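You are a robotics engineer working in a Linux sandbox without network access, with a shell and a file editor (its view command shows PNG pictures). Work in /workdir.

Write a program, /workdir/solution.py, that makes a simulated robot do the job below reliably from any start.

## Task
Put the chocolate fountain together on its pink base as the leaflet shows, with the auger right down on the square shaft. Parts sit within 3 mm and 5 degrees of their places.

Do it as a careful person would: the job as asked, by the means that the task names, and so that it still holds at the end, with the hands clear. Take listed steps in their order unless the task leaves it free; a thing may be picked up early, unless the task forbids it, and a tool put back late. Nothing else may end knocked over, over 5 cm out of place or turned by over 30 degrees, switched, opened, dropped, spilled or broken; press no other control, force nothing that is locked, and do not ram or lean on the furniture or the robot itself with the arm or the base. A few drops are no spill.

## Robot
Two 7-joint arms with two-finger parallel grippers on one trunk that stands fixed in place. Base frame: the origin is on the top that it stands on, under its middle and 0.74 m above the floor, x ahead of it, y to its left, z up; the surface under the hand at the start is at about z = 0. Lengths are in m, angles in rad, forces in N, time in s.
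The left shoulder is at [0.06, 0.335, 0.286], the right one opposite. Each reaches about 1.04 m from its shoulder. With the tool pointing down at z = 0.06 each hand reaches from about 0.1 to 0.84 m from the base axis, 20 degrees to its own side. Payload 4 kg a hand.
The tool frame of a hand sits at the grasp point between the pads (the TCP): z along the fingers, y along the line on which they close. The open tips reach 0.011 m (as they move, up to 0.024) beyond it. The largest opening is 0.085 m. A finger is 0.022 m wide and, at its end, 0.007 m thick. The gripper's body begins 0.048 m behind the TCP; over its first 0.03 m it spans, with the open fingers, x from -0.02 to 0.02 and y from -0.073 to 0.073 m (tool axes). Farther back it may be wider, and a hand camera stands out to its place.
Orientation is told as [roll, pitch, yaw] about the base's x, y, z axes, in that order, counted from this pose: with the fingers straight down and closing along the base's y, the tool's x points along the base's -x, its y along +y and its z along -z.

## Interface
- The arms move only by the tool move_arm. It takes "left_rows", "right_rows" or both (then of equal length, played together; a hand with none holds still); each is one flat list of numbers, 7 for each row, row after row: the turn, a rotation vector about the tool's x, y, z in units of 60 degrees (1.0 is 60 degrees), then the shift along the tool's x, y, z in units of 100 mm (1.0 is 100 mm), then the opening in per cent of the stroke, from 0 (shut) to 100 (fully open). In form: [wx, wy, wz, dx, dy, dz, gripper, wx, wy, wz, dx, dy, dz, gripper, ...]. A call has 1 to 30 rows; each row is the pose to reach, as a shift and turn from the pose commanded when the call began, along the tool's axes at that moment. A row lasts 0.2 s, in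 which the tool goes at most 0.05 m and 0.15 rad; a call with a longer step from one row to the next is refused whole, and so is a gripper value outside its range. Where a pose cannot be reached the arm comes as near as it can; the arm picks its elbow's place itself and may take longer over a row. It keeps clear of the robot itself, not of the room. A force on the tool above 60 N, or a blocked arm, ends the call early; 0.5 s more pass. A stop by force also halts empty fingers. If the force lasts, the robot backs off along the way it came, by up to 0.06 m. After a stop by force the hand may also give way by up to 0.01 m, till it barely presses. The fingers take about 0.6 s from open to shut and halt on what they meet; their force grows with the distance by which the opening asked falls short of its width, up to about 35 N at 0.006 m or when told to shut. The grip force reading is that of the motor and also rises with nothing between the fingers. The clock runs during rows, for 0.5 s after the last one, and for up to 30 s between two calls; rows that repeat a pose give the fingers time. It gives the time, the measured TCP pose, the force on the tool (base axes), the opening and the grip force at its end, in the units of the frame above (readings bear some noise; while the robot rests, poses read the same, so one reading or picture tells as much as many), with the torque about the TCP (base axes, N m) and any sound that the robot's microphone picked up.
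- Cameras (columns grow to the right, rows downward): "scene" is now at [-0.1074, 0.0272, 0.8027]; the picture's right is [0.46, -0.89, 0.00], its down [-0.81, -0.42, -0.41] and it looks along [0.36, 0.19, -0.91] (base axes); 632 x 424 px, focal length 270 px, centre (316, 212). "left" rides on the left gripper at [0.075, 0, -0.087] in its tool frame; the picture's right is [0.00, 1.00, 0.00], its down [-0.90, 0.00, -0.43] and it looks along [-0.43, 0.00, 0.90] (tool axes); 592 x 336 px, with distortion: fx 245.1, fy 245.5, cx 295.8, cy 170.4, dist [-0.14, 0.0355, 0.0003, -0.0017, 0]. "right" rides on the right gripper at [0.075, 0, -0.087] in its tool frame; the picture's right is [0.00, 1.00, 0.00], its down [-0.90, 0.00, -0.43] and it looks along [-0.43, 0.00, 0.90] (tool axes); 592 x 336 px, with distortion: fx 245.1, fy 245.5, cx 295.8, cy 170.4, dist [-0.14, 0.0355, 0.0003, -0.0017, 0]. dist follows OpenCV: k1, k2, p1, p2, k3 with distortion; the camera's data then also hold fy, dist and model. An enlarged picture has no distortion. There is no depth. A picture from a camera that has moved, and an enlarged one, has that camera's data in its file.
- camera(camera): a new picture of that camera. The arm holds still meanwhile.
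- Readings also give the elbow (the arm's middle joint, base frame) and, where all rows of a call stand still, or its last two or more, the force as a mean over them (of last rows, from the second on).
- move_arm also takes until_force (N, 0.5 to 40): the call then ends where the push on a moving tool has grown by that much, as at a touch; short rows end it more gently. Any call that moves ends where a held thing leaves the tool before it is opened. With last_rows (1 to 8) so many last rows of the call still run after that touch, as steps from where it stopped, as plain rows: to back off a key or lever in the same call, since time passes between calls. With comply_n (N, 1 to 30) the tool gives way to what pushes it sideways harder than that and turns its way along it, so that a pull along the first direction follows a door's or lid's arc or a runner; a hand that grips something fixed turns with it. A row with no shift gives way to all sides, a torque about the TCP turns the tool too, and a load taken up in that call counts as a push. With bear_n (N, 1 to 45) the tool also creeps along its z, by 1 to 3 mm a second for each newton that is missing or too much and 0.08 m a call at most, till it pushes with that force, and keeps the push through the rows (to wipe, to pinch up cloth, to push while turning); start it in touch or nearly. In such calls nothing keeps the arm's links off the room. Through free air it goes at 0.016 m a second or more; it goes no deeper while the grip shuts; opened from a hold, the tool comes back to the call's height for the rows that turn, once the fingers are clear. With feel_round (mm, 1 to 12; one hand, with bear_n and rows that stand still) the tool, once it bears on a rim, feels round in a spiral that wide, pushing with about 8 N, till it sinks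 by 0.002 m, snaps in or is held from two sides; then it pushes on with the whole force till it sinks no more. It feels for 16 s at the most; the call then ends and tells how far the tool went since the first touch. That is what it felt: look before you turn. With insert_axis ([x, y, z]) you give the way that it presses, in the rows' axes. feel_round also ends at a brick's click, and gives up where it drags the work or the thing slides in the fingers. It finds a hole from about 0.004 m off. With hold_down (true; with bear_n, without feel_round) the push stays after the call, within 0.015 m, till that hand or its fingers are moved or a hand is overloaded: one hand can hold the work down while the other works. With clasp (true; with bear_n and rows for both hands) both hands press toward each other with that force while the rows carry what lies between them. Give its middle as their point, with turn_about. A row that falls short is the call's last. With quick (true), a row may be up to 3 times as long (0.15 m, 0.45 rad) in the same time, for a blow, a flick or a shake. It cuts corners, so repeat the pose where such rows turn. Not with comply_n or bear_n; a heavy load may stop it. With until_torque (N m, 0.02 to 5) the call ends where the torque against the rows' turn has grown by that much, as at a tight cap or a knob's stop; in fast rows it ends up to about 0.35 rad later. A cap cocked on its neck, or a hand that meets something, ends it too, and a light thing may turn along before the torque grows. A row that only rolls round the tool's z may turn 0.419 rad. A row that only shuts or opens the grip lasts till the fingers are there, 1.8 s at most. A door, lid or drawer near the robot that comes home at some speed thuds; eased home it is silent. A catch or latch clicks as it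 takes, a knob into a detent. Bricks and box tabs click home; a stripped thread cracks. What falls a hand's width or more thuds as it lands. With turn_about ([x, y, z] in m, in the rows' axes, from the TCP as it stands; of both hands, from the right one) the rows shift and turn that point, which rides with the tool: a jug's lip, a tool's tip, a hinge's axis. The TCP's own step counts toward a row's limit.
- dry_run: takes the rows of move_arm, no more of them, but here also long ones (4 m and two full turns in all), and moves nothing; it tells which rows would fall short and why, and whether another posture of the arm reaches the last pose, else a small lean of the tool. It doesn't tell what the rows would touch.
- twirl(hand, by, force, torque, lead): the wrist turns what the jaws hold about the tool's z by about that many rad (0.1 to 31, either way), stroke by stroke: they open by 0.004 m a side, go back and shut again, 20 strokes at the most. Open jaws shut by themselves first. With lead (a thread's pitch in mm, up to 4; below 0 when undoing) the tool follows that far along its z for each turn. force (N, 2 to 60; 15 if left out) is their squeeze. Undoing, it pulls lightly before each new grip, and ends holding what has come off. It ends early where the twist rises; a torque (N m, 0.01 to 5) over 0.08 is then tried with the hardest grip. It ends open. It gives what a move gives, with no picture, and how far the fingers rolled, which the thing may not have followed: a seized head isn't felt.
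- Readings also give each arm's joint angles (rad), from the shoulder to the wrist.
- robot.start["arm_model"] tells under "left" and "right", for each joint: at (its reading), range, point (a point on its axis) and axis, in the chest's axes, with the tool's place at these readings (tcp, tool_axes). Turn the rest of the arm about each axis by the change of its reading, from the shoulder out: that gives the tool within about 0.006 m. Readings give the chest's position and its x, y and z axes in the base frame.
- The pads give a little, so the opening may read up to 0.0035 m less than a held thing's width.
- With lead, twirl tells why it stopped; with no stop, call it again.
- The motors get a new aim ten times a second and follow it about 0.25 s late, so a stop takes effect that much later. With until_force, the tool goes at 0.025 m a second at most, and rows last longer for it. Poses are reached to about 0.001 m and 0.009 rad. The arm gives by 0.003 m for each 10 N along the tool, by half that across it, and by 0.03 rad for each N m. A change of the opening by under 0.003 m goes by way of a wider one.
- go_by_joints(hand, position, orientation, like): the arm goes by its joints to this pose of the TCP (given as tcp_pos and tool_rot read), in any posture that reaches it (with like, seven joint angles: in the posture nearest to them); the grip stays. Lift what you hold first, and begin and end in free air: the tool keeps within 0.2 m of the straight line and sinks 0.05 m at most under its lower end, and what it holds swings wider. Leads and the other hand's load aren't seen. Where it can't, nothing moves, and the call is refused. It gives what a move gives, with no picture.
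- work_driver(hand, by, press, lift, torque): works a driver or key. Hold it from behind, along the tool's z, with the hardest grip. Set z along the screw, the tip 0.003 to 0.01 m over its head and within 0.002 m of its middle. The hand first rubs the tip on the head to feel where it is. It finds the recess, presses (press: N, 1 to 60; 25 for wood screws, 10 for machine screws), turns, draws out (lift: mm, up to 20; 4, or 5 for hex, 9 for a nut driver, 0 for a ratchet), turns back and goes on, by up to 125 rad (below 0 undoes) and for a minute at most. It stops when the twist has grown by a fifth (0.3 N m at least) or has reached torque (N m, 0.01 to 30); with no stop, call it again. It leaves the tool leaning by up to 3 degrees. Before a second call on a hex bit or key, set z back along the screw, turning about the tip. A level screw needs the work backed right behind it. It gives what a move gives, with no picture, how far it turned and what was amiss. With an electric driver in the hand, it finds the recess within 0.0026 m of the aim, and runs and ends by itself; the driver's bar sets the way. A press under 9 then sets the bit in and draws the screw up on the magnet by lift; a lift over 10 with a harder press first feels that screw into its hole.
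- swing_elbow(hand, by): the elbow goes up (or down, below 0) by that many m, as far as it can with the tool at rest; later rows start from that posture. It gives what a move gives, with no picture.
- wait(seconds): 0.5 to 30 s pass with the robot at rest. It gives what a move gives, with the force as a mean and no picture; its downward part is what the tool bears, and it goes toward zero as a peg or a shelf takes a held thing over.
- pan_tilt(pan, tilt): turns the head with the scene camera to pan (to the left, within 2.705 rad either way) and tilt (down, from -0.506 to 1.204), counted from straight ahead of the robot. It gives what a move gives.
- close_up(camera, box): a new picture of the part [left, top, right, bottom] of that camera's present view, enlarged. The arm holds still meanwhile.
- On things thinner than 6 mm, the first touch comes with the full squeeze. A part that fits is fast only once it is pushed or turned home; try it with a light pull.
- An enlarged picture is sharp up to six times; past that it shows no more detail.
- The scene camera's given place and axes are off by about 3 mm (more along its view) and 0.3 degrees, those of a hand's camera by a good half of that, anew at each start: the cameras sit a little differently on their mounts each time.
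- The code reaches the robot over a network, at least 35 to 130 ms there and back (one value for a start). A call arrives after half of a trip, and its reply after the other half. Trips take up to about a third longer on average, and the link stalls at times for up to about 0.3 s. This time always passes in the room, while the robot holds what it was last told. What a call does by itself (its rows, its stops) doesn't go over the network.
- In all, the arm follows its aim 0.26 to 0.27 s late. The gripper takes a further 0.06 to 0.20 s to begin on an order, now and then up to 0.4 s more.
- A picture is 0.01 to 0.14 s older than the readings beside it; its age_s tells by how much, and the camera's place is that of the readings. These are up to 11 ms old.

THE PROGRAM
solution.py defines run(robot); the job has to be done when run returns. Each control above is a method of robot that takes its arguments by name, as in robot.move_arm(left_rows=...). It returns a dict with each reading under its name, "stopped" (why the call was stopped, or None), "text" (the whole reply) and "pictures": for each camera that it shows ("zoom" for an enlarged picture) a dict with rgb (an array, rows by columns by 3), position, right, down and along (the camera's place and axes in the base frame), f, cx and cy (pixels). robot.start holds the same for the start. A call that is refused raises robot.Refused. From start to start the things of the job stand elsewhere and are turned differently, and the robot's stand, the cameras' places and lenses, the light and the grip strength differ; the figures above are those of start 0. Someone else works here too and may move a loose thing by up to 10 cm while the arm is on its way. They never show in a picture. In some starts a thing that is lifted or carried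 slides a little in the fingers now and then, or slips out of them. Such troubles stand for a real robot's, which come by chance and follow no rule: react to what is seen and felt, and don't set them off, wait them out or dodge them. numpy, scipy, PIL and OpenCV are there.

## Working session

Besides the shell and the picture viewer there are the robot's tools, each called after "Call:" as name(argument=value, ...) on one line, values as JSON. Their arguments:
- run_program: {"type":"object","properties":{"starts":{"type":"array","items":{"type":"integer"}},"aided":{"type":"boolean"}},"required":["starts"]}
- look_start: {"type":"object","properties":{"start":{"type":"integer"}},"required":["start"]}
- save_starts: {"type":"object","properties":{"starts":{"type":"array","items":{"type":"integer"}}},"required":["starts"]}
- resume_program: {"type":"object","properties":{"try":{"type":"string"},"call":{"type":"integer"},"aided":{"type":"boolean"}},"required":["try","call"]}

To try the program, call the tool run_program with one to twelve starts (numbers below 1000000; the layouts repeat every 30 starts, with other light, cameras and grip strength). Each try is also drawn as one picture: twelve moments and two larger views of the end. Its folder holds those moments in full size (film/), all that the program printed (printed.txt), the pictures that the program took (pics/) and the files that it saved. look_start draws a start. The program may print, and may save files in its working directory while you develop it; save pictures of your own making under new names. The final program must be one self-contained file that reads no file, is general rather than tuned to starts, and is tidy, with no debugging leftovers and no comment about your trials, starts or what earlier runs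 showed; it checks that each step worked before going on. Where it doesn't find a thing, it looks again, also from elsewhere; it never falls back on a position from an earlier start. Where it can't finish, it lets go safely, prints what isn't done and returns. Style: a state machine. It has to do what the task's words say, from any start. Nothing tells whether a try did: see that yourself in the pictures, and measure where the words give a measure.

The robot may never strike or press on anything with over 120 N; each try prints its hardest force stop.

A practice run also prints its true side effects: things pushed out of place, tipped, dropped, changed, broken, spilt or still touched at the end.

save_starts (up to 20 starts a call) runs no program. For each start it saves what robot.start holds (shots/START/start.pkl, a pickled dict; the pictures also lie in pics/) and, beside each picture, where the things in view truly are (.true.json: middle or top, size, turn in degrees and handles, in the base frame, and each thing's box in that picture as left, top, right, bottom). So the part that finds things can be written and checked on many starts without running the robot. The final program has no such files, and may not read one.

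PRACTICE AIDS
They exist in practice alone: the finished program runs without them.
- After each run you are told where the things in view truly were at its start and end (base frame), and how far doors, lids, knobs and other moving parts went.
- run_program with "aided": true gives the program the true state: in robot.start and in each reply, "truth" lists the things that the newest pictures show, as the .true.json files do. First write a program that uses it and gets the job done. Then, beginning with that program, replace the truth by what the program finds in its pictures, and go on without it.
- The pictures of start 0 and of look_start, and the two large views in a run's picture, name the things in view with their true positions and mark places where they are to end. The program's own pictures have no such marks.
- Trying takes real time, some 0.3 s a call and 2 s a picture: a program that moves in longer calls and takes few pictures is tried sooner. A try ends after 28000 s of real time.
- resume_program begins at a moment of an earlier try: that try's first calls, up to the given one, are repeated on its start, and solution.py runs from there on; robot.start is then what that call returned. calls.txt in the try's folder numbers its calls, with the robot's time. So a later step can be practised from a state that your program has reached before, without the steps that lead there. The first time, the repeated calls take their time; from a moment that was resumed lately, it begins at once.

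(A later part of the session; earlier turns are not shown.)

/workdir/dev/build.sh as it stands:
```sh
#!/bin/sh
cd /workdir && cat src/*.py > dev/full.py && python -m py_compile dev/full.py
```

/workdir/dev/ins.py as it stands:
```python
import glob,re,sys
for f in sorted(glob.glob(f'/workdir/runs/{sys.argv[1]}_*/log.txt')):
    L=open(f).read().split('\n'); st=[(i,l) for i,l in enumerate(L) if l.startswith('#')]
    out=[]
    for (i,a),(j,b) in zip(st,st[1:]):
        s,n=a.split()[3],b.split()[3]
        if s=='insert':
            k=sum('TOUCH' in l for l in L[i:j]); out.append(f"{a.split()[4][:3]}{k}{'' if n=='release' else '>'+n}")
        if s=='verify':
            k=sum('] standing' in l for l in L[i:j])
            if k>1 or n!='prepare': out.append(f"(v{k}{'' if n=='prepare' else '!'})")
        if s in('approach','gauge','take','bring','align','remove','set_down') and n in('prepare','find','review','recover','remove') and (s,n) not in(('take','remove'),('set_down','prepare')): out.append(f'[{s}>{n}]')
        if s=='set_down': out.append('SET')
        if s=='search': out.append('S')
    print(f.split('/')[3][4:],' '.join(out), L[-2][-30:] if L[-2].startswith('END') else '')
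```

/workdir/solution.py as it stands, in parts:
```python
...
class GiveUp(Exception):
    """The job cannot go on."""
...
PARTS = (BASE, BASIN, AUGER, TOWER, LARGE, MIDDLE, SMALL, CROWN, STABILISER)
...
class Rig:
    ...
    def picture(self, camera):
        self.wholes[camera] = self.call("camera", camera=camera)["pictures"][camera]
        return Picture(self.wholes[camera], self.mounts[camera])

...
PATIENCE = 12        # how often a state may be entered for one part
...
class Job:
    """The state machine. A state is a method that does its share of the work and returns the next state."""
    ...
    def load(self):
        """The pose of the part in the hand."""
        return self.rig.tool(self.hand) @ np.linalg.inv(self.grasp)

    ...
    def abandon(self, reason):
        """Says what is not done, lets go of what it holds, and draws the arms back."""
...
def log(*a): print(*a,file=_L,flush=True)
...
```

```bash
cd /workdir/dev; cat mk.sh mki.sh; cat > res.py <<'E'

# ================= resume from a snapshot
class _U(pickle.Unpickler):
    def persistent_load(s,o):
        if isinstance(o,str): return {p.name:p for p in PARTS}[o]
        c=globals()[o[1]]; x=c.__new__(c); x.__dict__.update(o[2]); return x
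def _run(robot):
    L=pickle.load(open(f'/workdir/runs/{_RES[0]}/log.pkl','rb')); name,b=L['snaps'][_RES[1]]; d=_U(io.BytesIO(b)).load()
    class R:
        start=L['start']
    job=Job(R); job.rig.robot=robot; job.rig.now.update({k:v for k,v in robot.start.items()})
    job.__dict__.update(d['job']); job.room.__dict__.update(d['room']); job.rig.grips=d['grips']; job.rig.mounts=d['mounts']; _S['job']=job
    job.rig.picture('scene')
    state=getattr(job,name); visits=Counter()
    while state:
        visits[state, job.done] += 1
        try:
            if visits[state, job.done] > PATIENCE: raise GiveUp(f"no progress at '{state.__name__}'")
            state = state()
        except Dropped: state = job.recover
        except (GiveUp, robot.Refused) as reason: state = job.abandon(reason)
E
cat > mkr.sh <<'E'
cd /workdir; sh dev/mk.sh; cat dev/res.py >> solution.py; echo "_RES=('$1',$2)" >> solution.py
E
sed -n 286,293p ../runs/032_start91/calls.txt; sh mkr.sh 032_start91 290; tail -2 ../solution.py
```

```text
#!/bin/sh
cd /workdir && sh dev/build.sh && cat dev/full.py dev/wrap.py > solution.py && python -m py_compile solution.py && wc -l dev/full.py
#!/bin/sh
# usage: mki.sh "{layout: [(step index, share of flight), ...]}"
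cd /workdir && sh dev/mk.sh && cat dev/inj.py >> solution.py && echo "_INJ=$1" >> solution.py && python -m py_compile solution.py
286 628.5 s go_by_joints
287 631.8 s go_by_joints
288 631.8 s close_up
289 633.1 s close_up
290 633.8 s close_up
291 634.2 s close_up
292 634.5 s close_up
293 634.8 s close_up
2138 dev/full.py
        except (GiveUp, robot.Refused) as reason: state = job.abandon(reason)
_RES=('032_start91',290)
```

Call:
resume_program(try="032_start91", call=290, aided=true)

```text
start 91: the program ran to its end; ended at 1558 s after 351 calls; force stops 0; side effects: none; picture: runs/033_start91/film.png
truly, at the start (base frame, m): fountain base middle [0.303, 0.123, 0.042], turned -82.0 degrees; fountain basin middle [0.265, 0.33, 0.018], turned -92.0 degrees; fountain auger middle [0.343, 0.543, 0.083], turned -92.0 degrees; fountain tower middle [0.406, 0.506, 0.078], turned -5.0 degrees; large fountain tier middle [0.131, 0.053, 0.018], turned -12.0 degrees; middle fountain tier middle [0.093, -0.158, 0.016], turned 64.0 degrees; small fountain tier middle [0.314, -0.388, 0.015], turned 143.0 degrees; fountain crown middle [0.47, 0.363, 0.014], turned -2.0 degrees; auger stabiliser middle [0.249, -0.225, 0.017], turned 1.0 degrees; leaflet middle [0.578, 0.083, 0.133], turned -102.0 degrees
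truly, at the end (base frame, m): fountain base middle [0.303, 0.123, 0.042], turned -82.0 degrees; fountain basin middle [0.303, 0.123, 0.074], turned -108.0 degrees; fountain auger middle [0.303, 0.123, 0.152], turned -172.0 degrees; fountain tower middle [0.302, 0.124, 0.138], turned -81.0 degrees; large fountain tier middle [0.302, 0.124, 0.118], turned -34.0 degrees; middle fountain tier middle [0.302, 0.124, 0.154], turned 23.0 degrees; small fountain tier middle [0.302, 0.123, 0.187], turned -63.0 degrees; fountain crown middle [0.302, 0.124, 0.219], turned -138.0 degrees; auger stabiliser middle [0.303, 0.124, 0.235], turned -100.0 degrees
The fountain is together.
done 8 real 1 inj 0
```

```bash
cd /workdir; grep -v "NONE m0.[01]" runs/033_start91/log.txt | grep -v "^   #" | cut -c1-190 | head -120; python dev/off.py 033
```

```text
#1 t652 cpu1 find auger left
   [0] standing scene tower m0.54 c1.00 dz-0.4 [288.38 -80.94  -0.01] y-26 l0.0 T[287, -81, 78] z0 y-71 l0
   [1] standing scene auger NONE m0.21 c0.93 dz0.0 [  72.38 -129.43    0.03] y4 l0.0 T[289, 375, 13] z-5 y36 l90
   [5] standing scene tower NONE m0.31 c1.00 dz0.0 [252.26 -73.17   2.84] y-172 l0.0 T[287, -81, 78] z0 y-71 l0
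   [11] standing scene tower NONE m0.25 c1.00 dz0.0 [310.26 -84.38  -2.77] y-158 l0.0 T[287, -81, 78] z0 y-71 l0
   [13] standing scene auger NONE m0.20 c1.00 dz0.0 [304.43 -88.14   0.01] y-88 l0.0 T[289, 375, 13] z-5 y36 l90
   [15] standing scene tower NONE m0.26 c1.00 dz0.0 [310.24 -84.26  -2.81] y-9 l0.0 T[287, -81, 78] z0 y-71 l0
   scan scene left: ['auger', 'tower'] ['tower 1.54 [288.38 -80.94  77.49]', 'auger 0.33 [-63.28  25.35  83.  ]', 'tower 0.38 [254.88 -73.34  77.5 ]', 'auger 0.48 [271.86 402.67  13.  ]', 't
   [16] standing right tower m0.55 c1.00 dz-0.3 [287.12 -81.04  -0.02] y-2 l0.0 T[287, -81, 78] z0 y-71 l0
   [17, 18, 19] rummage auger lead 0.66 [289.76 376.51  13.  ] m0.40 c1.00 mid [290.91 374.87  14.27] l90 T[289, 375, 13] z-5 y36 l90
   [20, 21, 22] rummage auger lead 0.66 [289.76 376.51  13.  ] m0.37 c1.00 mid [290.73 374.28  15.95] l89 T[289, 375, 13] z-5 y36 l90
   [23, 24, 25] rummage auger lead 0.66 [289.76 376.51  13.  ] m0.38 c1.00 mid [290.74 374.29  15.77] l89 T[289, 375, 13] z-5 y36 l90
   [26] refit left auger m0.32 c1.00 dz0.0 [240.56 441.08  12.69] y98 l90.0 T[289, 375, 13] z-5 y36 l90
   [27, 28, 29] rummage auger lead 0.48 [271.86 402.67  13.  ] m0.46 c1.00 mid [290.82 374.93  14.07] l90 T[289, 375, 13] z-5 y36 l90
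   [30, 31, 32] rummage auger lead 0.48 [271.86 402.67  13.  ] m0.40 c1.00 mid [291.31 373.92  14.59] l91 T[289, 375, 13] z-5 y36 l90
   [33, 34, 35] rummage auger lead 0.48 [271.86 402.67  13.  ] m0.43 c1.00 mid [290.67 375.15  14.13] l90 T[289, 375, 13] z-5 y36 l90
   [36] refit left auger m0.56 c1.00 dz0.0 [242.38 442.29  16.  ] y112 l91.0 T[289, 375, 13] z-5 y36 l90
#48 t858 cpu172 prepare auger left
   plan auger ASIDE at114 slack24 right cost 1.27 tilt 66
#49 t858 cpu194 approach auger right
   [37] refit right auger m0.59 c1.00 dz0.0 [241.56 439.41  12.63] y112 l88.8 T[289, 375, 13] z-5 y36 l90
   [38] refit right auger m0.59 c1.00 dz0.0 [242.55 438.64  13.49] y113 l88.6 T[289, 375, 13] z-5 y36 l90
#61 t903 cpu195 take auger right
#62 t904 cpu195 remove auger right
   [39] held right auger m0.50 c0.98 dz0.0 [242.67 439.03 112.33] y111 l88.5 T[289, 376, 113] z95 y37 l90
   REFUSED go_by_joints it found no way there; nothing moved
   nominal [350.17 500.11  50.01] y-120 l0.2 mid [349.98 500.25 133.01] T[351, 501, 129] z45 y-132 l1 o26.3
#68 t924 cpu197 set_down auger right
   [40] held right auger m0.45 c0.99 dz-0.4 [350.89 498.46  50.01] y-131 l0.2 T[351, 501, 129] z45 y-132 l1
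   [41] standing right auger m0.56 c1.00 dz0.7 [350.74 497.8    0.02] y-148 l0.0 T[351, 500, 83] z0 y-132 l0
#74 t934 cpu199 prepare auger right
   plan auger  at103 slack30 left cost 4.06 tilt 0
#75 t934 cpu205 gauge auger left
   [42] standing left basin m0.71 c0.95 dz0.4 [305.   121.21  56.45] y73 l0.0 T[304, 122, 74] z56 y-107 l0
#82 t954 cpu207 approach auger left
   [43] standing left auger m0.59 c1.00 dz0.2 [351.8  498.34   0.02] y-147 l0.0 T[351, 500, 83] z0 y-132 l0
   [44] standing left auger m0.62 c1.00 dz1.0 [351.83 498.33   0.05] y-149 l0.0 T[351, 500, 83] z0 y-132 l0
#91 t972 cpu209 take auger left
   [45] standing scene basin m0.74 c0.98 dz-1.4 [305.29 121.38  56.42] y73 l0.0 T[304, 122, 74] z56 y-107 l0
#93 t974 cpu210 bring auger left
   nominal [303.6  121.66 149.65] y159 l0.1 mid [303.79 121.64 232.65] T[305, 123, 232] z149 y177 l0 o26.1
#95 t984 cpu213 align auger left
   [46] held left auger m0.47 c0.97 dz0.1 [303.94 120.31 149.65] y158 l0.1 T[304, 123, 232] z149 y177 l0
   [47] standing scene basin m0.74 c0.94 dz-1.3 [305.31 121.39  56.42] y73 l0.0 T[304, 122, 74] z56 y-107 l0
#97 t984 cpu215 insert auger left
#110 t1012 cpu215 ease auger left
#113 t1020 cpu216 release auger left
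#115 t1023 cpu216 verify auger left
   [48] standing left auger m0.70 c1.00 dz0.6 [303.77 121.58  69.41] y-132 l0.0 T[303, 123, 152] z69 y-172 l0
#116 t1023 cpu216 prepare auger left
   plan tower  at131 slack30 left cost 4.44 tilt 0
#117 t1023 cpu219 gauge tower left
   [49] standing left basin m0.85 c0.85 dz0.8 [304.87 121.24  56.47] y72 l0.0 T[304, 122, 74] z56 y-107 l0
#118 t1023 cpu221 approach tower left
   [50] standing left tower m0.54 c1.00 dz-1.0 [287.58 -81.59  -0.02] y41 l0.0 T[287, -81, 78] z0 y-71 l0
   [51] standing left tower m0.57 c1.00 dz-0.4 [287.86 -81.89  -0.03] y43 l0.0 T[287, -81, 78] z0 y-71 l0
#126 t1046 cpu223 take tower left
   [52] standing scene basin m0.78 c0.88 dz-1.4 [305.29 121.39  56.43] y73 l0.0 T[304, 122, 74] z56 y-107 l0
#128 t1049 cpu225 bring tower left
   nominal [303.58 121.01 265.47] y34 l0.4 mid [303.17 120.63 342.97] T[302, 121, 343] z265 y-81 l1 o34.9
#130 t1058 cpu225 align tower left
   [53] held left tower SLIDESEARCH m0.50 c0.94 dz-2.0 [303.96 119.98 265.42] y113 l0.4 T[302, 121, 343] z265 y-81 l1
   [54] standing scene basin m0.77 c0.88 dz-1.4 [305.25 121.39  56.43] y73 l0.0 T[304, 122, 74] z56 y-107 l0
#132 t1058 cpu231 insert tower left
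#145 t1108 cpu231 release tower left
#147 t1111 cpu231 verify tower left
   [55] standing left tower m0.51 c0.91 dz-0.8 [302.47 122.05  59.68] y-160 l0.0 T[301, 123, 138] z60 y-81 l0
#148 t1111 cpu232 true_up tower left
#152 t1120 cpu233 insert tower left
#155 t1124 cpu233 release tower left
#157 t1127 cpu233 verify tower left
   [56] standing left tower m0.55 c1.00 dz-0.2 [302.83 121.36  59.7 ] y-160 l0.0 T[302, 122, 138] z60 y-81 l0
#158 t1127 cpu234 true_up tower left
#162 t1136 cpu234 insert tower left
#164 t1139 cpu234 release tower left
#166 t1142 cpu234 verify tower left
   [57] standing left tower m0.50 c0.91 dz-0.7 [303.23 121.88  59.69] y-157 l0.0 T[302, 123, 138] z60 y-81 l0
#167 t1142 cpu236 prepare tower left
   plan large tier  at24 slack30 right cost 7.61 tilt 67
#168 t1142 cpu245 gauge large tier right
   [58] standing right tower m0.68 c1.00 dz0.6 [302.63 122.36  59.71] y134 l0.0 T[302, 123, 138] z60 y-81 l0
#173 t1163 cpu247 approach large tier right
   [59] standing right large tier m0.65 c1.00 dz1.1 [132.    52.01   0.18] y23 l0.0 T[131, 53, 18] z0 y-12 l0
   [60] standing right large tier m0.67 c0.99 dz0.8 [132.33  51.71   0.2 ] y23 l0.0 T[131, 53, 18] z0 y-12 l0
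#184 t1185 cpu248 take large tier right
   [61] standing scene basin m0.80 c0.76 dz-1.4 [303.99 121.84  56.43] y73 l0.0 T[303, 123, 74] z56 y-108 l0
#186 t1188 cpu250 bring large tier right
   nominal [302.86 122.57 266.4 ] y2 l0.1 mid [302.84 122.58 283.9 ] T[302, 124, 284] z266 y-33 l0 o51.6
#188 t1199 cpu252 align large tier right
   [62] held right large tier SLIDESEARCH m0.76 c0.79 dz0.7 [302.58 123.15 266.41] y2 l0.1 T[302, 124, 284] z266 y-33 l0
   [63] standing scene basin m0.79 c0.71 dz-0.4 [304.08 121.81  56.46] y73 l0.0 T[303, 123, 74] z56 y-108 l0
#190 t1199 cpu254 insert large tier right
#200 t1236 cpu255 release large tier right
#202 t1239 cpu255 verify large tier right
   [64] standing right large tier m0.69 c0.67 dz4.8 [303.51 122.34 100.14] y2 l0.0 T[302, 124, 118] z100 y-34 l0
#203 t1239 cpu255 prepare large tier right
   plan middle tier  at22 slack30 right cost 3.93 tilt 55
#204 t1239 cpu258 gauge middle tier right
   [65] standing right tower m0.60 c0.58 dz0.0 [302.2  123.68  59.72] y134 l0.0 T[302, 124, 138] z60 y-81 l0
#205 t1239 cpu259 approach middle tier right
   [66] standing right middle tier m0.86 c1.00 dz1.2 [  93.98 -158.59    0.08] y129 l0.0 T[93, -158, 16] z0 y64 l0
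   [67] standing right middle tier m0.79 c1.00 dz1.2 [  93.85 -158.58    0.11] y129 l0.0 T[93, -158, 16] z0 y64 l0
#216 t1265 cpu260 take middle tier right
   [68] standing scene basin m0.90 c0.62 dz-1.4 [303.98 121.85  56.43] y72 l0.0 T[303, 123, 74] z56 y-108 l0
#218 t1269 cpu262 bring middle tier right
   nominal [302.22 123.48 263.86] y85 l0.4 mid [302.31 123.41 279.86] T[301, 124, 280] z264 y21 l0 o47.0
#220 t1279 cpu263 align middle tier right
   [69] held right middle tier SLIDESEARCH m0.58 c0.96 dz3.1 [302.48 122.47 263.92] y85 l0.4 T[301, 124, 280] z264 y21 l0
   [70] standing scene basin m0.88 c0.60 dz-1.4 [304.   121.85  56.43] y72 l0.0 T[303, 123, 74] z56 y-108 l0
#222 t1279 cpu266 insert middle tier right
#233 t1313 cpu266 release middle tier right
#235 t1317 cpu266 verify middle tier right
   [71] standing right middle tier m0.66 c0.66 dz3.2 [303.34 121.97 138.08] y85 l0.0 T[302, 124, 154] z138 y23 l0
#236 t1317 cpu266 prepare middle tier right
   plan small tier  at18 slack30 right cost 4.66 tilt 26
#237 t1317 cpu270 gauge small tier right
   [72] standing right tower m0.71 c0.42 dz0.0 [302.58 123.16  59.72] y134 l0.0 T[302, 124, 138] z60 y-81 l0
#238 t1317 cpu271 approach small tier right
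   [73] standing right small tier m0.77 c1.00 dz1.8 [ 314.47 -387.98    0.15] y37 l0.0 T[314, -388, 15] z0 y143 l0
   [74] standing right small tier m0.90 c1.00 dz1.6 [ 314.75 -388.02    0.18] y37 l0.0 T[314, -388, 15] z0 y143 l0
033_start91 {} 
```

```bash
cd /workdir; sh dev/mk.sh; cp -r src dev/src_v6
```

```text
2138 dev/full.py
```

Call:
run_program(starts=[95,96,97,98,99,100,102,103,104,105,106,107], aided=true)

```text
start 95: the program ran to its end; ended at 1563 s after 656 calls; force stops 0; side effects: none; picture: runs/034_start95/film.png
truly, at the start (base frame, m): fountain base middle [0.175, -0.168, 0.042], turned 46.0 degrees; fountain basin middle [0.27, 0.105, 0.018], turned 165.0 degrees; fountain auger middle [0.289, 0.288, 0.083], turned -93.0 degrees; fountain tower middle [0.142, 0.404, 0.078], turned -85.0 degrees; large fountain tier middle [0.461, -0.475, 0.018], turned -67.0 degrees; middle fountain tier middle [0.215, -0.352, 0.016], turned -169.0 degrees; small fountain tier middle [0.297, -0.53, 0.015], turned -127.0 degrees; fountain crown middle [0.426, 0.353, 0.014], turned 46.0 degrees; auger stabiliser middle [0.37, -0.352, 0.017], turned 166.0 degrees; leaflet middle [0.581, -0.139, 0.133], turned -98.0 degrees
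truly, at the end (base frame, m): fountain base middle [0.175, -0.168, 0.042], turned 46.0 degrees; fountain basin middle [0.175, -0.168, 0.074], turned 170.0 degrees; fountain auger middle [0.174, -0.168, 0.152], turned -45.0 degrees; fountain tower middle [0.175, -0.168, 0.138], turned -94.0 degrees; large fountain tier middle [0.175, -0.169, 0.118], turned -128.0 degrees; middle fountain tier middle [0.174, -0.169, 0.154], turned -151.0 degrees; small fountain tier middle [0.175, -0.168, 0.187], turned 163.0 degrees; fountain crown middle [0.174, -0.168, 0.219], turned -34.0 degrees; auger stabiliser middle [0.175, -0.168, 0.235], turned -59.0 degrees
The fountain is together.
done 8 real 3 inj 0

start 96: the program ran to its end; ended at 744 s after 310 calls; force stops 0; side effects: none; picture: runs/034_start96/film.png
truly, at the start (base frame, m): fountain base middle [0.276, 0.145, 0.042], turned -156.0 degrees; fountain basin middle [0.359, 0.378, 0.018], turned -172.0 degrees; fountain auger middle [0.224, 0.454, 0.083], turned -72.0 degrees; fountain tower middle [0.396, 0.546, 0.078], turned 94.0 degrees; large fountain tier middle [0.274, -0.045, 0.018], turned -104.0 degrees; middle fountain tier middle [0.082, -0.166, 0.016], turned -148.0 degrees; small fountain tier middle [0.348, -0.217, 0.015], turned 97.0 degrees; auger stabiliser middle [0.246, -0.326, 0.017], turned 107.0 degrees; leaflet middle [0.567, 0.009, 0.133], turned -99.0 degrees
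truly, at the end (base frame, m): fountain base middle [0.276, 0.145, 0.042], turned -156.0 degrees; fountain basin middle [0.276, 0.144, 0.074], turned -105.0 degrees; fountain auger middle [0.276, 0.144, 0.152], turned -66.0 degrees; fountain tower middle [0.277, 0.145, 0.138], turned 45.0 degrees; large fountain tier middle [0.277, 0.145, 0.118], turned -85.0 degrees; middle fountain tier middle [0.277, 0.145, 0.154], turned -114.0 degrees; small fountain tier middle [0.276, 0.145, 0.187], turned 60.0 degrees; fountain crown middle [0.277, 0.145, 0.219], turned 64.0 degrees; auger stabiliser middle [0.276, 0.145, 0.235], turned 173.0 degrees
The fountain is together.
done 8 real 0 inj 0

start 97: the program ran to its end; ended at 792 s after 321 calls; force stops 0; side effects: none; picture: runs/034_start97/film.png
truly, at the start (base frame, m): fountain base middle [0.267, 0.04, 0.042], turned -71.0 degrees; fountain basin middle [0.22, 0.24, 0.018], turned 90.0 degrees; fountain auger middle [0.353, 0.459, 0.083], turned -119.0 degrees; fountain tower middle [0.202, 0.405, 0.078], turned 122.0 degrees; large fountain tier middle [0.213, -0.183, 0.018], turned 134.0 degrees; middle fountain tier middle [0.433, -0.224, 0.016], turned -98.0 degrees; small fountain tier middle [0.235, -0.462, 0.015], turned -73.0 degrees; fountain crown middle [0.417, 0.04, 0.014], turned -147.0 degrees; auger stabiliser middle [0.354, -0.1, 0.017], turned 153.0 degrees; leaflet middle [0.577, 0.068, 0.133], turned -91.0 degrees
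truly, at the end (base frame, m): fountain base middle [0.267, 0.04, 0.042], turned -71.0 degrees; fountain basin middle [0.267, 0.041, 0.074], turned 80.0 degrees; fountain auger middle [0.266, 0.04, 0.152], turned -161.0 degrees; fountain tower middle [0.266, 0.04, 0.138], turned 112.0 degrees; large fountain tier middle [0.265, 0.04, 0.118], turned 113.0 degrees; middle fountain tier middle [0.265, 0.04, 0.154], turned -38.0 degrees; small fountain tier middle [0.266, 0.04, 0.187], turned -110.0 degrees; fountain crown middle [0.266, 0.04, 0.219], turned 175.0 degrees; auger stabiliser middle [0.266, 0.041, 0.235], turned -99.0 degrees
The fountain is together.
done 8 real 0 inj 0

start 98: the program ran to its end; ended at 1011 s after 459 calls; force stops 0; side effects: none; picture: runs/034_start98/film.png
truly, at the start (base frame, m): fountain base middle [0.263, 0.202, 0.042], turned -90.0 degrees; fountain basin middle [0.32, 0.433, 0.018], turned -175.0 degrees; fountain tower middle [0.126, 0.628, 0.078], turned 126.0 degrees; large fountain tier middle [0.057, 0.174, 0.018], turned -110.0 degrees; middle fountain tier middle [0.199, -0.105, 0.016], turned -79.0 degrees; small fountain tier middle [0.453, -0.141, 0.015], turned -128.0 degrees; fountain crown middle [0.403, 0.253, 0.014], turned -5.0 degrees; auger stabiliser middle [0.278, 0.005, 0.017], turned -156.0 degrees; leaflet middle [0.567, 0.246, 0.133], turned -92.0 degrees
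truly, at the end (base frame, m): fountain base middle [0.263, 0.202, 0.042], turned -90.0 degrees; fountain basin middle [0.264, 0.202, 0.074], turned -116.0 degrees; fountain auger middle [0.263, 0.203, 0.152], turned 90.0 degrees; fountain tower middle [0.263, 0.202, 0.138], turned 38.0 degrees; large fountain tier middle [0.263, 0.202, 0.118], turned -13.0 degrees; middle fountain tier middle [0.263, 0.202, 0.154], turned -95.0 degrees; small fountain tier middle [0.264, 0.202, 0.187], turned -102.0 degrees; fountain crown middle [0.263, 0.202, 0.219], turned 18.0 degrees; auger stabiliser middle [0.263, 0.204, 0.235], turned -88.0 degrees
The fountain is together.
done 8 real 0 inj 0

start 99: the program ran to its end; ended at 788 s after 326 calls; force stops 0; side effects: none; picture: runs/034_start99/film.png
truly, at the start (base frame, m): fountain base middle [0.178, -0.139, 0.042], turned 120.0 degrees; fountain basin middle [0.181, 0.151, 0.018], turned 54.0 degrees; fountain auger middle [0.307, 0.395, 0.083], turned -73.0 degrees; fountain tower middle [0.217, 0.341, 0.078], turned 45.0 degrees; large fountain tier middle [0.361, -0.152, 0.018], turned -83.0 degrees; middle fountain tier middle [0.444, -0.309, 0.016], turned 70.0 degrees; small fountain tier middle [0.316, -0.464, 0.015], turned -56.0 degrees; fountain crown middle [0.4, 0.274, 0.014], turned -81.0 degrees; auger stabiliser middle [0.358, 0.051, 0.017], turned -59.0 degrees; leaflet middle [0.571, -0.002, 0.133], turned -89.0 degrees
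truly, at the end (base frame, m): fountain base middle [0.178, -0.139, 0.042], turned 120.0 degrees; fountain basin middle [0.179, -0.14, 0.074], turned 129.0 degrees; fountain auger middle [0.178, -0.139, 0.152], turned -60.0 degrees; fountain tower middle [0.178, -0.14, 0.138], turned 82.0 degrees; large fountain tier middle [0.177, -0.139, 0.118], turned -135.0 degrees; middle fountain tier middle [0.177, -0.14, 0.154], turned 3.0 degrees; small fountain tier middle [0.178, -0.139, 0.187], turned -136.0 degrees; fountain crown middle [0.179, -0.14, 0.219], turned -171.0 degrees; auger stabiliser middle [0.178, -0.14, 0.235], turned -99.0 degrees
The fountain is together.
done 8 real 0 inj 0

start 100: the program ran to its end; ended at 1026 s after 445 calls; force stops 0; side effects: none; picture: runs/034_start100/film.png
truly, at the start (base frame, m): fountain base middle [0.212, -0.056, 0.042], turned -6.0 degrees; fountain basin middle [0.242, 0.121, 0.018], turned -88.0 degrees; fountain auger middle [0.17, 0.319, 0.083], turned -79.0 degrees; fountain tower middle [0.444, 0.262, 0.078], turned 35.0 degrees; large fountain tier middle [0.179, -0.223, 0.018], turned 93.0 degrees; middle fountain tier middle [0.194, -0.377, 0.016], turned 28.0 degrees; small fountain tier middle [0.356, -0.313, 0.015], turned 72.0 degrees; fountain crown middle [0.327, 0.314, 0.014], turned 97.0 degrees; auger stabiliser middle [0.363, -0.036, 0.017], turned -57.0 degrees; leaflet middle [0.532, -0.062, 0.133], turned -85.0 degrees
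truly, at the end (base frame, m): fountain base middle [0.212, -0.056, 0.042], turned -6.0 degrees; fountain basin middle [0.213, -0.055, 0.074], turned -45.0 degrees; fountain auger middle [0.213, -0.055, 0.152], turned -96.0 degrees; fountain tower middle [0.212, -0.056, 0.138], turned 70.0 degrees; large fountain tier middle [0.212, -0.056, 0.118], turned 79.0 degrees; middle fountain tier middle [0.212, -0.055, 0.154], turned 23.0 degrees; small fountain tier middle [0.212, -0.056, 0.187], turned 42.0 degrees; fountain crown middle [0.212, -0.056, 0.219], turned -2.0 degrees; auger stabiliser middle [0.213, -0.055, 0.235], turned 26.0 degrees
The fountain is together.
done 8 real 5 inj 0

start 102: the program ran to its end; ended at 788 s after 320 calls; force stops 0; side effects: none; picture: runs/034_start102/film.png
truly, at the start (base frame, m): fountain base middle [0.243, -0.105, 0.042], turned -94.0 degrees; fountain basin middle [0.274, 0.108, 0.018], turned 94.0 degrees; fountain auger middle [0.153, 0.25, 0.083], turned -118.0 degrees; fountain tower middle [0.403, 0.251, 0.078], turned -70.0 degrees; large fountain tier middle [0.29, -0.269, 0.018], turned -94.0 degrees; middle fountain tier middle [0.163, -0.432, 0.016], turned -105.0 degrees; small fountain tier middle [0.459, -0.377, 0.015], turned -7.0 degrees; fountain crown middle [0.194, 0.358, 0.014], turned -105.0 degrees; auger stabiliser middle [0.407, -0.048, 0.017], turned 11.0 degrees; leaflet middle [0.582, -0.085, 0.133], turned -80.0 degrees
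truly, at the end (base frame, m): fountain base middle [0.243, -0.105, 0.042], turned -94.0 degrees; fountain basin middle [0.243, -0.106, 0.074], turned 59.0 degrees; fountain auger middle [0.243, -0.106, 0.152], turned -94.0 degrees; fountain tower middle [0.242, -0.106, 0.138], turned -102.0 degrees; large fountain tier middle [0.242, -0.106, 0.118], turned -76.0 degrees; middle fountain tier middle [0.242, -0.106, 0.154], turned -88.0 degrees; small fountain tier middle [0.243, -0.106, 0.187], turned 25.0 degrees; fountain crown middle [0.243, -0.106, 0.219], turned -88.0 degrees; auger stabiliser middle [0.243, -0.105, 0.235], turned -3.0 degrees
The fountain is together.
done 8 real 0 inj 0

start 103: the program ran to its end; ended at 941 s after 393 calls; force stops 0; side effects: none; picture: runs/034_start103/film.png
truly, at the start (base frame, m): fountain base middle [0.192, 0.038, 0.042], turned 112.0 degrees; fountain basin middle [0.259, 0.273, 0.018], turned -99.0 degrees; fountain auger middle [0.192, 0.482, 0.083], turned -94.0 degrees; fountain tower middle [0.406, 0.437, 0.078], turned -2.0 degrees; large fountain tier middle [0.258, -0.148, 0.018], turned -72.0 degrees; middle fountain tier middle [0.428, -0.323, 0.016], turned -31.0 degrees; small fountain tier middle [0.237, -0.422, 0.015], turned 97.0 degrees; fountain crown middle [0.391, 0.54, 0.014], turned -95.0 degrees; auger stabiliser middle [0.229, -0.275, 0.017], turned -35.0 degrees; leaflet middle [0.539, 0.155, 0.133], turned -81.0 degrees
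truly, at the end (base frame, m): fountain base middle [0.192, 0.038, 0.042], turned 112.0 degrees; fountain basin middle [0.192, 0.039, 0.074], turned -73.0 degrees; fountain auger middle [0.192, 0.038, 0.152], turned -68.0 degrees; fountain tower middle [0.191, 0.038, 0.138], turned 50.0 degrees; large fountain tier middle [0.191, 0.039, 0.118], turned -60.0 degrees; middle fountain tier middle [0.191, 0.038, 0.154], turned -39.0 degrees; small fountain tier middle [0.191, 0.038, 0.187], turned 29.0 degrees; fountain crown middle [0.192, 0.038, 0.219], turned 111.0 degrees; auger stabiliser middle [0.192, 0.038, 0.235], turned -57.0 degrees
The fountain is together.
done 8 real 2 inj 0

start 104: the program ran to its end; ended at 843 s after 348 calls; force stops 0; side effects: none; picture: runs/034_start104/film.png
truly, at the start (base frame, m): fountain base middle [0.153, 0.117, 0.042], turned 80.0 degrees; fountain basin middle [0.258, 0.34, 0.018], turned 92.0 degrees; fountain auger middle [0.333, 0.475, 0.083], turned -87.0 degrees; fountain tower middle [0.16, 0.498, 0.078], turned 134.0 degrees; large fountain tier middle [0.386, 0.022, 0.018], turned 2.0 degrees; middle fountain tier middle [0.19, -0.13, 0.016], turned 97.0 degrees; small fountain tier middle [0.24, -0.381, 0.015], turned -116.0 degrees; fountain crown middle [0.402, 0.186, 0.014], turned -102.0 degrees; auger stabiliser middle [0.29, -0.291, 0.017], turned 159.0 degrees; leaflet middle [0.58, 0.057, 0.133], turned -92.0 degrees
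truly, at the end (base frame, m): fountain base middle [0.153, 0.117, 0.042], turned 80.0 degrees; fountain basin middle [0.153, 0.117, 0.074], turned 123.0 degrees; fountain auger middle [0.153, 0.117, 0.152], turned 171.0 degrees; fountain tower middle [0.153, 0.117, 0.138], turned 150.0 degrees; large fountain tier middle [0.153, 0.118, 0.118], turned 18.0 degrees; middle fountain tier middle [0.152, 0.118, 0.154], turned 50.0 degrees; small fountain tier middle [0.152, 0.118, 0.187], turned -177.0 degrees; fountain crown middle [0.154, 0.118, 0.219], turned -118.0 degrees; auger stabiliser middle [0.153, 0.118, 0.235], turned 134.0 degrees
The fountain is together.
done 8 real 0 inj 0

start 105: the program ran to its end; ended at 944 s after 383 calls; force stops 0; side effects: none; picture: runs/034_start105/film.png
truly, at the start (base frame, m): fountain base middle [0.252, 0.213, 0.042], turned 102.0 degrees; fountain basin middle [0.268, 0.406, 0.018], turned -93.0 degrees; fountain auger middle [0.413, 0.646, 0.083], turned -76.0 degrees; large fountain tier middle [0.251, 0.047, 0.018], turned -85.0 degrees; middle fountain tier middle [0.166, -0.118, 0.016], turned 52.0 degrees; small fountain tier middle [0.29, -0.321, 0.015], turned -164.0 degrees; fountain crown middle [0.497, 0.468, 0.014], turned -58.0 degrees; auger stabiliser middle [0.352, -0.125, 0.017], turned -92.0 degrees; leaflet middle [0.482, 0.142, 0.133], turned -91.0 degrees
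truly, at the end (base frame, m): fountain base middle [0.252, 0.213, 0.042], turned 102.0 degrees; fountain basin middle [0.251, 0.213, 0.074], turned -31.0 degrees; fountain auger middle [0.252, 0.214, 0.152], turned -78.0 degrees; fountain tower middle [0.25, 0.213, 0.138], turned 167.0 degrees; large fountain tier middle [0.25, 0.213, 0.118], turned -81.0 degrees; middle fountain tier middle [0.251, 0.213, 0.154], turned 0.0 degrees; small fountain tier middle [0.251, 0.213, 0.187], turned 127.0 degrees; fountain crown middle [0.25, 0.212, 0.219], turned -122.0 degrees; auger stabiliser middle [0.251, 0.213, 0.235], turned -105.0 degrees
The fountain is together.
done 8 real 0 inj 0

start 106: the program ran to its end; ended at 846 s after 365 calls; force stops 0; side effects: none; picture: runs/034_start106/film.png
truly, at the start (base frame, m): fountain base middle [0.451, 0.1, 0.042], turned 177.0 degrees; fountain basin middle [0.399, -0.14, 0.018], turned 159.0 degrees; fountain auger middle [0.388, -0.367, 0.083], turned 114.0 degrees; fountain tower middle [0.478, -0.329, 0.078], turned 138.0 degrees; large fountain tier middle [0.435, 0.271, 0.018], turned -65.0 degrees; middle fountain tier middle [0.233, 0.337, 0.016], turned 162.0 degrees; small fountain tier middle [0.475, 0.551, 0.015], turned 2.0 degrees; fountain crown middle [0.3, -0.297, 0.014], turned 115.0 degrees; auger stabiliser middle [0.462, 0.466, 0.017], turned 83.0 degrees; leaflet middle [0.165, 0.034, 0.133], turned 91.0 degrees
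truly, at the end (base frame, m): fountain base middle [0.451, 0.1, 0.042], turned 177.0 degrees; fountain basin middle [0.451, 0.1, 0.074], turned 103.0 degrees; fountain auger middle [0.451, 0.1, 0.152], turned 177.0 degrees; fountain tower middle [0.45, 0.1, 0.138], turned -147.0 degrees; large fountain tier middle [0.45, 0.099, 0.118], turned -46.0 degrees; middle fountain tier middle [0.451, 0.1, 0.154], turned -139.0 degrees; small fountain tier middle [0.45, 0.1, 0.187], turned -32.0 degrees; fountain crown middle [0.451, 0.099, 0.219], turned -91.0 degrees; auger stabiliser middle [0.452, 0.099, 0.235], turned 75.0 degrees
The fountain is together.
done 8 real 0 inj 0

start 107: the program ran to its end; ended at 723 s after 303 calls; force stops 0; side effects: none; picture: runs/034_start107/film.png
truly, at the start (base frame, m): fountain base middle [0.302, 0.013, 0.042], turned 85.0 degrees; fountain basin middle [0.22, 0.229, 0.018], turned -78.0 degrees; fountain auger middle [0.202, 0.412, 0.083], turned -116.0 degrees; fountain tower middle [0.391, 0.427, 0.078], turned -178.0 degrees; large fountain tier middle [0.121, -0.15, 0.018], turned 7.0 degrees; middle fountain tier middle [0.506, -0.336, 0.016], turned 179.0 degrees; small fountain tier middle [0.302, -0.151, 0.015], turned -93.0 degrees; fountain crown middle [0.375, 0.296, 0.014], turned -60.0 degrees; auger stabiliser middle [0.403, -0.133, 0.017], turned -43.0 degrees; leaflet middle [0.561, 0.022, 0.133], turned -92.0 degrees
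truly, at the end (base frame, m): fountain base middle [0.302, 0.013, 0.042], turned 85.0 degrees; fountain basin middle [0.303, 0.013, 0.074], turned -93.0 degrees; fountain auger middle [0.302, 0.013, 0.152], turned -95.0 degrees; fountain tower middle [0.302, 0.013, 0.138], turned -148.0 degrees; large fountain tier middle [0.302, 0.014, 0.118], turned -32.0 degrees; middle fountain tier middle [0.303, 0.013, 0.154], turned -112.0 degrees; small fountain tier middle [0.302, 0.012, 0.187], turned -95.0 degrees; fountain crown middle [0.302, 0.012, 0.219], turned -82.0 degrees; auger stabiliser middle [0.302, 0.013, 0.235], turned -108.0 degrees
The fountain is together.
done 8 real 0 inj 0
```

```bash
cd /workdir; python dev/ins.py 034 | cut -c1-420; for s in 95 98 105; do echo == $s; grep -E "^#|!!|scan|rummage|REFUSED" runs/034_start$s/log.txt | awk '{ if ($0 ~ /^#/) printf "%s:%s ", $4, substr($5,1,3); else print "\n" substr($0,1,170) }' | head -70; done
```

```text
start100 [bring>recover] [bring>recover] bas2 aug1>ease [bring>recover] [bring>recover] tow1 lar1 (v2) mid1 sma1 [bring>recover] cro1 sta1 73 pics cpu 261.89196363099995
start102 S bas1 aug2>ease tow1 lar1 mid1 (v2) sma1 cro1 sta1 (v1!) sta1 lls 115 pics cpu 161.239080295
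start103 bas1 aug1>ease [bring>recover] tow1 (v1!) tow1 lar1 [bring>recover] mid1 sma1 (v2) cro1 sta1 (v1!) sta1 40 pics cpu 214.51408684600003
start104 S bas2 aug1>ease tow1 [approach>find] lar1 (v2) mid1 sma1 cro1 sta1 (v1!) sta1 alls 108 pics cpu 152.88307954
start105 S bas1 aug2>ease tow1 (v1!) tow1 (v2!) tow1 lar7 mid1 sma2 cro1 sta1 (v1!) sta1 lls 112 pics cpu 167.595807618
start106 bas1 aug2>ease tow1 (v1!) tow1 (v1!) tow1 lar1 mid1 sma2 cro1 sta1 (v1!) sta1 (v1!) sta1 lls 105 pics cpu 165.860553546
start107 bas1 aug2>ease tow1 lar1 mid1 sma1 cro1 sta1 (v1!) sta1 lls 108 pics cpu 161.276834138
start95 S bas1 aug2>ease tow1 (v1!) tow1 (v1!) tow1 [bring>recover] lar1 (v2) mid1 sma1 (v2) cro1 [bring>recover] [bring>recover] [set_down>review] SET sta1 (v1!) sta1 (v1!) sta1 28 pics cpu 420.55753243900006
start96 S bas1 aug1>ease tow1 (v1!) tow1 lar1 (v2) mid1 sma1 cro1 sta1 lls 109 pics cpu 158.818546549
start97 bas1 aug2>ease tow1 lar1 (v2) mid1 sma1 cro1 sta1 (v1!) sta1 alls 94 pics cpu 150.047492987
start98 S bas1 aug2>ease tow1 lar1 (v2) mid18>remove SET mid1 sma1 cro1 sta1 (v1!) sta1 (v1!) sta1 lls 122 pics cpu 180.339091061
start99 bas1 aug2>ease tow1 lar1 mid1 sma1 (v2) cro1 sta1 (v1!) sta1 lls 111 pics cpu 162.715654973
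== 95
survey:bas find:bas 
   scan scene left: ['auger', 'tower', 'large tier', 'middle tier', 'small tier', 'crown'] ['large tier 1.47 [ 468.24 -478.91   17.56]', 'small tier 1.57 [ 303.51 -535.2 
search:bas 
   scan right left: ['tower'] []

   scan left left: ['tower'] ['tower 1.45 [141.11 405.63  77.5 ]']

   scan right left: ['tower'] []

   scan right left: ['tower'] []

   scan right left: ['tower'] []

   scan left left: ['tower'] []

   scan left left: ['tower'] []

   scan right left: ['tower'] []

   scan left left: ['tower'] []

   scan right left: ['tower'] []

   scan right left: ['tower'] []

   scan left left: ['tower'] ['tower 1.42 [138.76 407.25  77.55]']

   scan right left: ['tower'] []

   scan right left: ['tower'] []
find:bas 
   scan scene left: ['tower'] ['tower 0.33 [ 143.65 -391.54   77.5 ]', 'tower 0.35 [140.91 385.65  77.5 ]']

   [44, 45, 46] rummage tower lead 0.39 [ 179.23 -170.41   78.05] m0.20 c0.96 mid [ 118.12 -107.55  138.64] l173 T[142, 404, 78] z0 y-85 l0

   [47, 48, 49] rummage tower lead 0.39 [ 179.23 -170.41   78.05] m0.22 c0.96 mid [ 116.63 -109.75  138.57] l172 T[142, 404, 78] z0 y-85 l0

   [50, 51, 52] rummage tower lead 0.39 [ 179.23 -170.41   78.05] m0.21 c0.96 mid [ 116.74 -109.32  138.59] l172 T[142, 404, 78] z0 y-85 l0

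   [53, 54, 55] rummage tower lead 0.35 [140.91 385.65  77.5 ] m0.41 c1.00 mid [142.91 404.53  84.03] l1 T[142, 404, 78] z0 y-85 l0

   [56, 57, 58] rummage tower lead 0.35 [140.91 385.65  77.5 ] m0.41 c1.00 mid [142.94 404.47  83.96] l1 T[142, 404, 78] z0 y-85 l0

   [59, 60, 61] rummage tower lead 0.35 [140.91 385.65  77.5 ] m0.41 c1.00 mid [142.92 404.51  84.04] l1 T[142, 404, 78] z0 y-85 l0
prepare:bas calibrate:bas prepare:bas calibrate:bas prepare:bas gauge:bas 
   REFUSED go_by_joints it found no way there; nothing moved
approach:bas take:bas bring:bas align:bas insert:bas release:bas verify:bas prepare:bas gauge:aug approach:aug take:aug bring:aug align:aug insert:aug ease:aug release:aug verify:aug prepare:aug gauge:tow approach:tow take:tow bring:tow align:tow insert:tow release:tow verify:tow true_up:tow insert:tow release:tow verify:tow true_up:tow insert:tow release:tow verify:tow prepare:tow gauge:lar approach:lar take:lar bring:lar 
   #332 !! REAL DROP large tier bring [ 386.35 -438.59   99.51] y90 l0.1
recover:lar review:lar find:lar 
   scan scene left: ['large tier'] ['large tier 1.51 [ 428.56 -461.65   17.56]', 'large tier 1.07 [ 430.07 -462.59   17.5 ]']
prepare:lar gauge:lar approach:lar take:lar bring:lar align:lar insert:lar release:lar verify:lar prepare:lar gauge:mid approach:mid take:mid bring:mid align:mid insert:mid release:mid verify:mid prepare:mid gauge:sma approach:sma take:sma bring:sma align:sma insert:sma release:sma verify:sma prepare:sma gauge:cro approach:cro take:cro bring:cro align:cro insert:cro release:cro verify:cro prepare:cro gauge:sta approach:sta take:sta bring:sta 
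   #505 !! REAL DROP stabiliser bring [ 317.56 -128.02  180.29] y-176 l0.1
recover:sta review:sta find:sta 
   scan scene left: [] []
prepare:sta gauge:sta approach:sta take:sta bring:sta 
   #533 !! REAL DROP stabiliser bring [ 321.72 -280.97   57.59] y72 l0.3
recover:sta review:sta find:sta 
   scan scene left: ['stabiliser'] ['stabiliser 0.69 [   8.3  -330.35   14.76]', 'stabiliser 0.66 [   6.31 -316.74   16.5 ]', 'stabiliser 0.58 [ 26.68 285.25  14.76]', 's

   [159, 160, 161] rummage stabiliser lead 1.41 [ 377.93 -253.31   14.76] m0.71 c1.00 mid [ 378.09 -253.13   12.32] l114 T[378, -253, 13] z-20 y-54 l114
prepare:sta approach:sta take:sta remove:sta 
   REFUSED go_by_joints it found no way there; nothing moved
set_down:sta review:sta find:sta 
   scan scene left: [] []
prepare:sta gauge:sta approach:sta take:sta bring:sta align:sta insert:sta release:sta verify:sta true_up:sta insert:sta release:sta verify:sta true_up:sta insert:sta release:sta verify:sta prepare:sta finish:sta == 98
survey:bas find:bas 
   scan scene left: ['auger', 'tower', 'small tier'] ['small tier 1.56 [ 460.41 -147.65   14.46]']
search:bas 
   scan left left: ['auger', 'tower'] ['auger 1.56 [170.73 558.75  83.02]', 'tower 1.49 [124.5  628.93  77.47]']
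prepare:bas calibrate:bas prepare:bas calibrate:bas prepare:bas gauge:bas approach:bas take:bas bring:bas align:bas insert:bas release:bas verify:bas prepare:bas gauge:aug approach:aug take:aug bring:aug align:aug insert:aug ease:aug release:aug verify:aug prepare:aug gauge:tow approach:tow take:tow bring:tow align:tow insert:tow release:tow verify:tow prepare:tow gauge:lar approach:lar take:lar bring:lar align:lar insert:lar release:lar verify:lar prepare:lar gauge:mid approach:mid take:mid bring:mid align:mid insert:mid remove:mid set_down:mid prepare:mid gauge:mid approach:mid take:mid bring:mid align:mid insert:mid release:mid verify:mid prepare:mid gauge:sma approach:sma take:sma bring:sma align:sma insert:sma release:sma verify:sma prepare:sma gauge:cro approach:cro take:cro bring:cro align:cro insert:cro release:cro verify:cro prepare:cro gauge:sta approach:sta take:sta bring:sta align:sta insert:sta release:sta verify:sta true_up:sta insert:sta release:sta verify:sta true_up:sta insert:sta release:sta verify:sta prepare:sta finish:sta == 105
survey:bas find:bas 
   scan scene left: ['auger', 'tower', 'large tier', 'crown'] ['large tier 1.54 [255.46  45.15  17.55]', 'crown 1.57 [502.59 467.3   14.06]', 'auger 1.53 [417.48 644.38  
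search:bas 
   scan left left: ['tower'] ['tower 1.51 [102.47 419.31  77.44]']
prepare:bas calibrate:bas prepare:bas calibrate:bas prepare:bas calibrate:bas prepare:bas gauge:bas approach:bas take:bas bring:bas align:bas insert:bas release:bas verify:bas prepare:bas gauge:aug approach:aug take:aug bring:aug align:aug insert:aug ease:aug release:aug verify:aug prepare:aug gauge:tow approach:tow take:tow bring:tow align:tow insert:tow release:tow verify:tow true_up:tow insert:tow release:tow verify:tow true_up:tow insert:tow release:tow verify:tow prepare:tow gauge:lar approach:lar take:lar bring:lar align:lar insert:lar release:lar verify:lar prepare:lar gauge:mid approach:mid take:mid bring:mid align:mid insert:mid release:mid verify:mid prepare:mid gauge:sma approach:sma take:sma bring:sma align:sma insert:sma release:sma verify:sma prepare:sma gauge:cro approach:cro take:cro bring:cro align:cro insert:cro release:cro verify:cro prepare:cro gauge:sta approach:sta take:sta bring:sta align:sta insert:sta release:sta verify:sta true_up:sta insert:sta release:sta verify:sta prepare:sta finish:sta 
```

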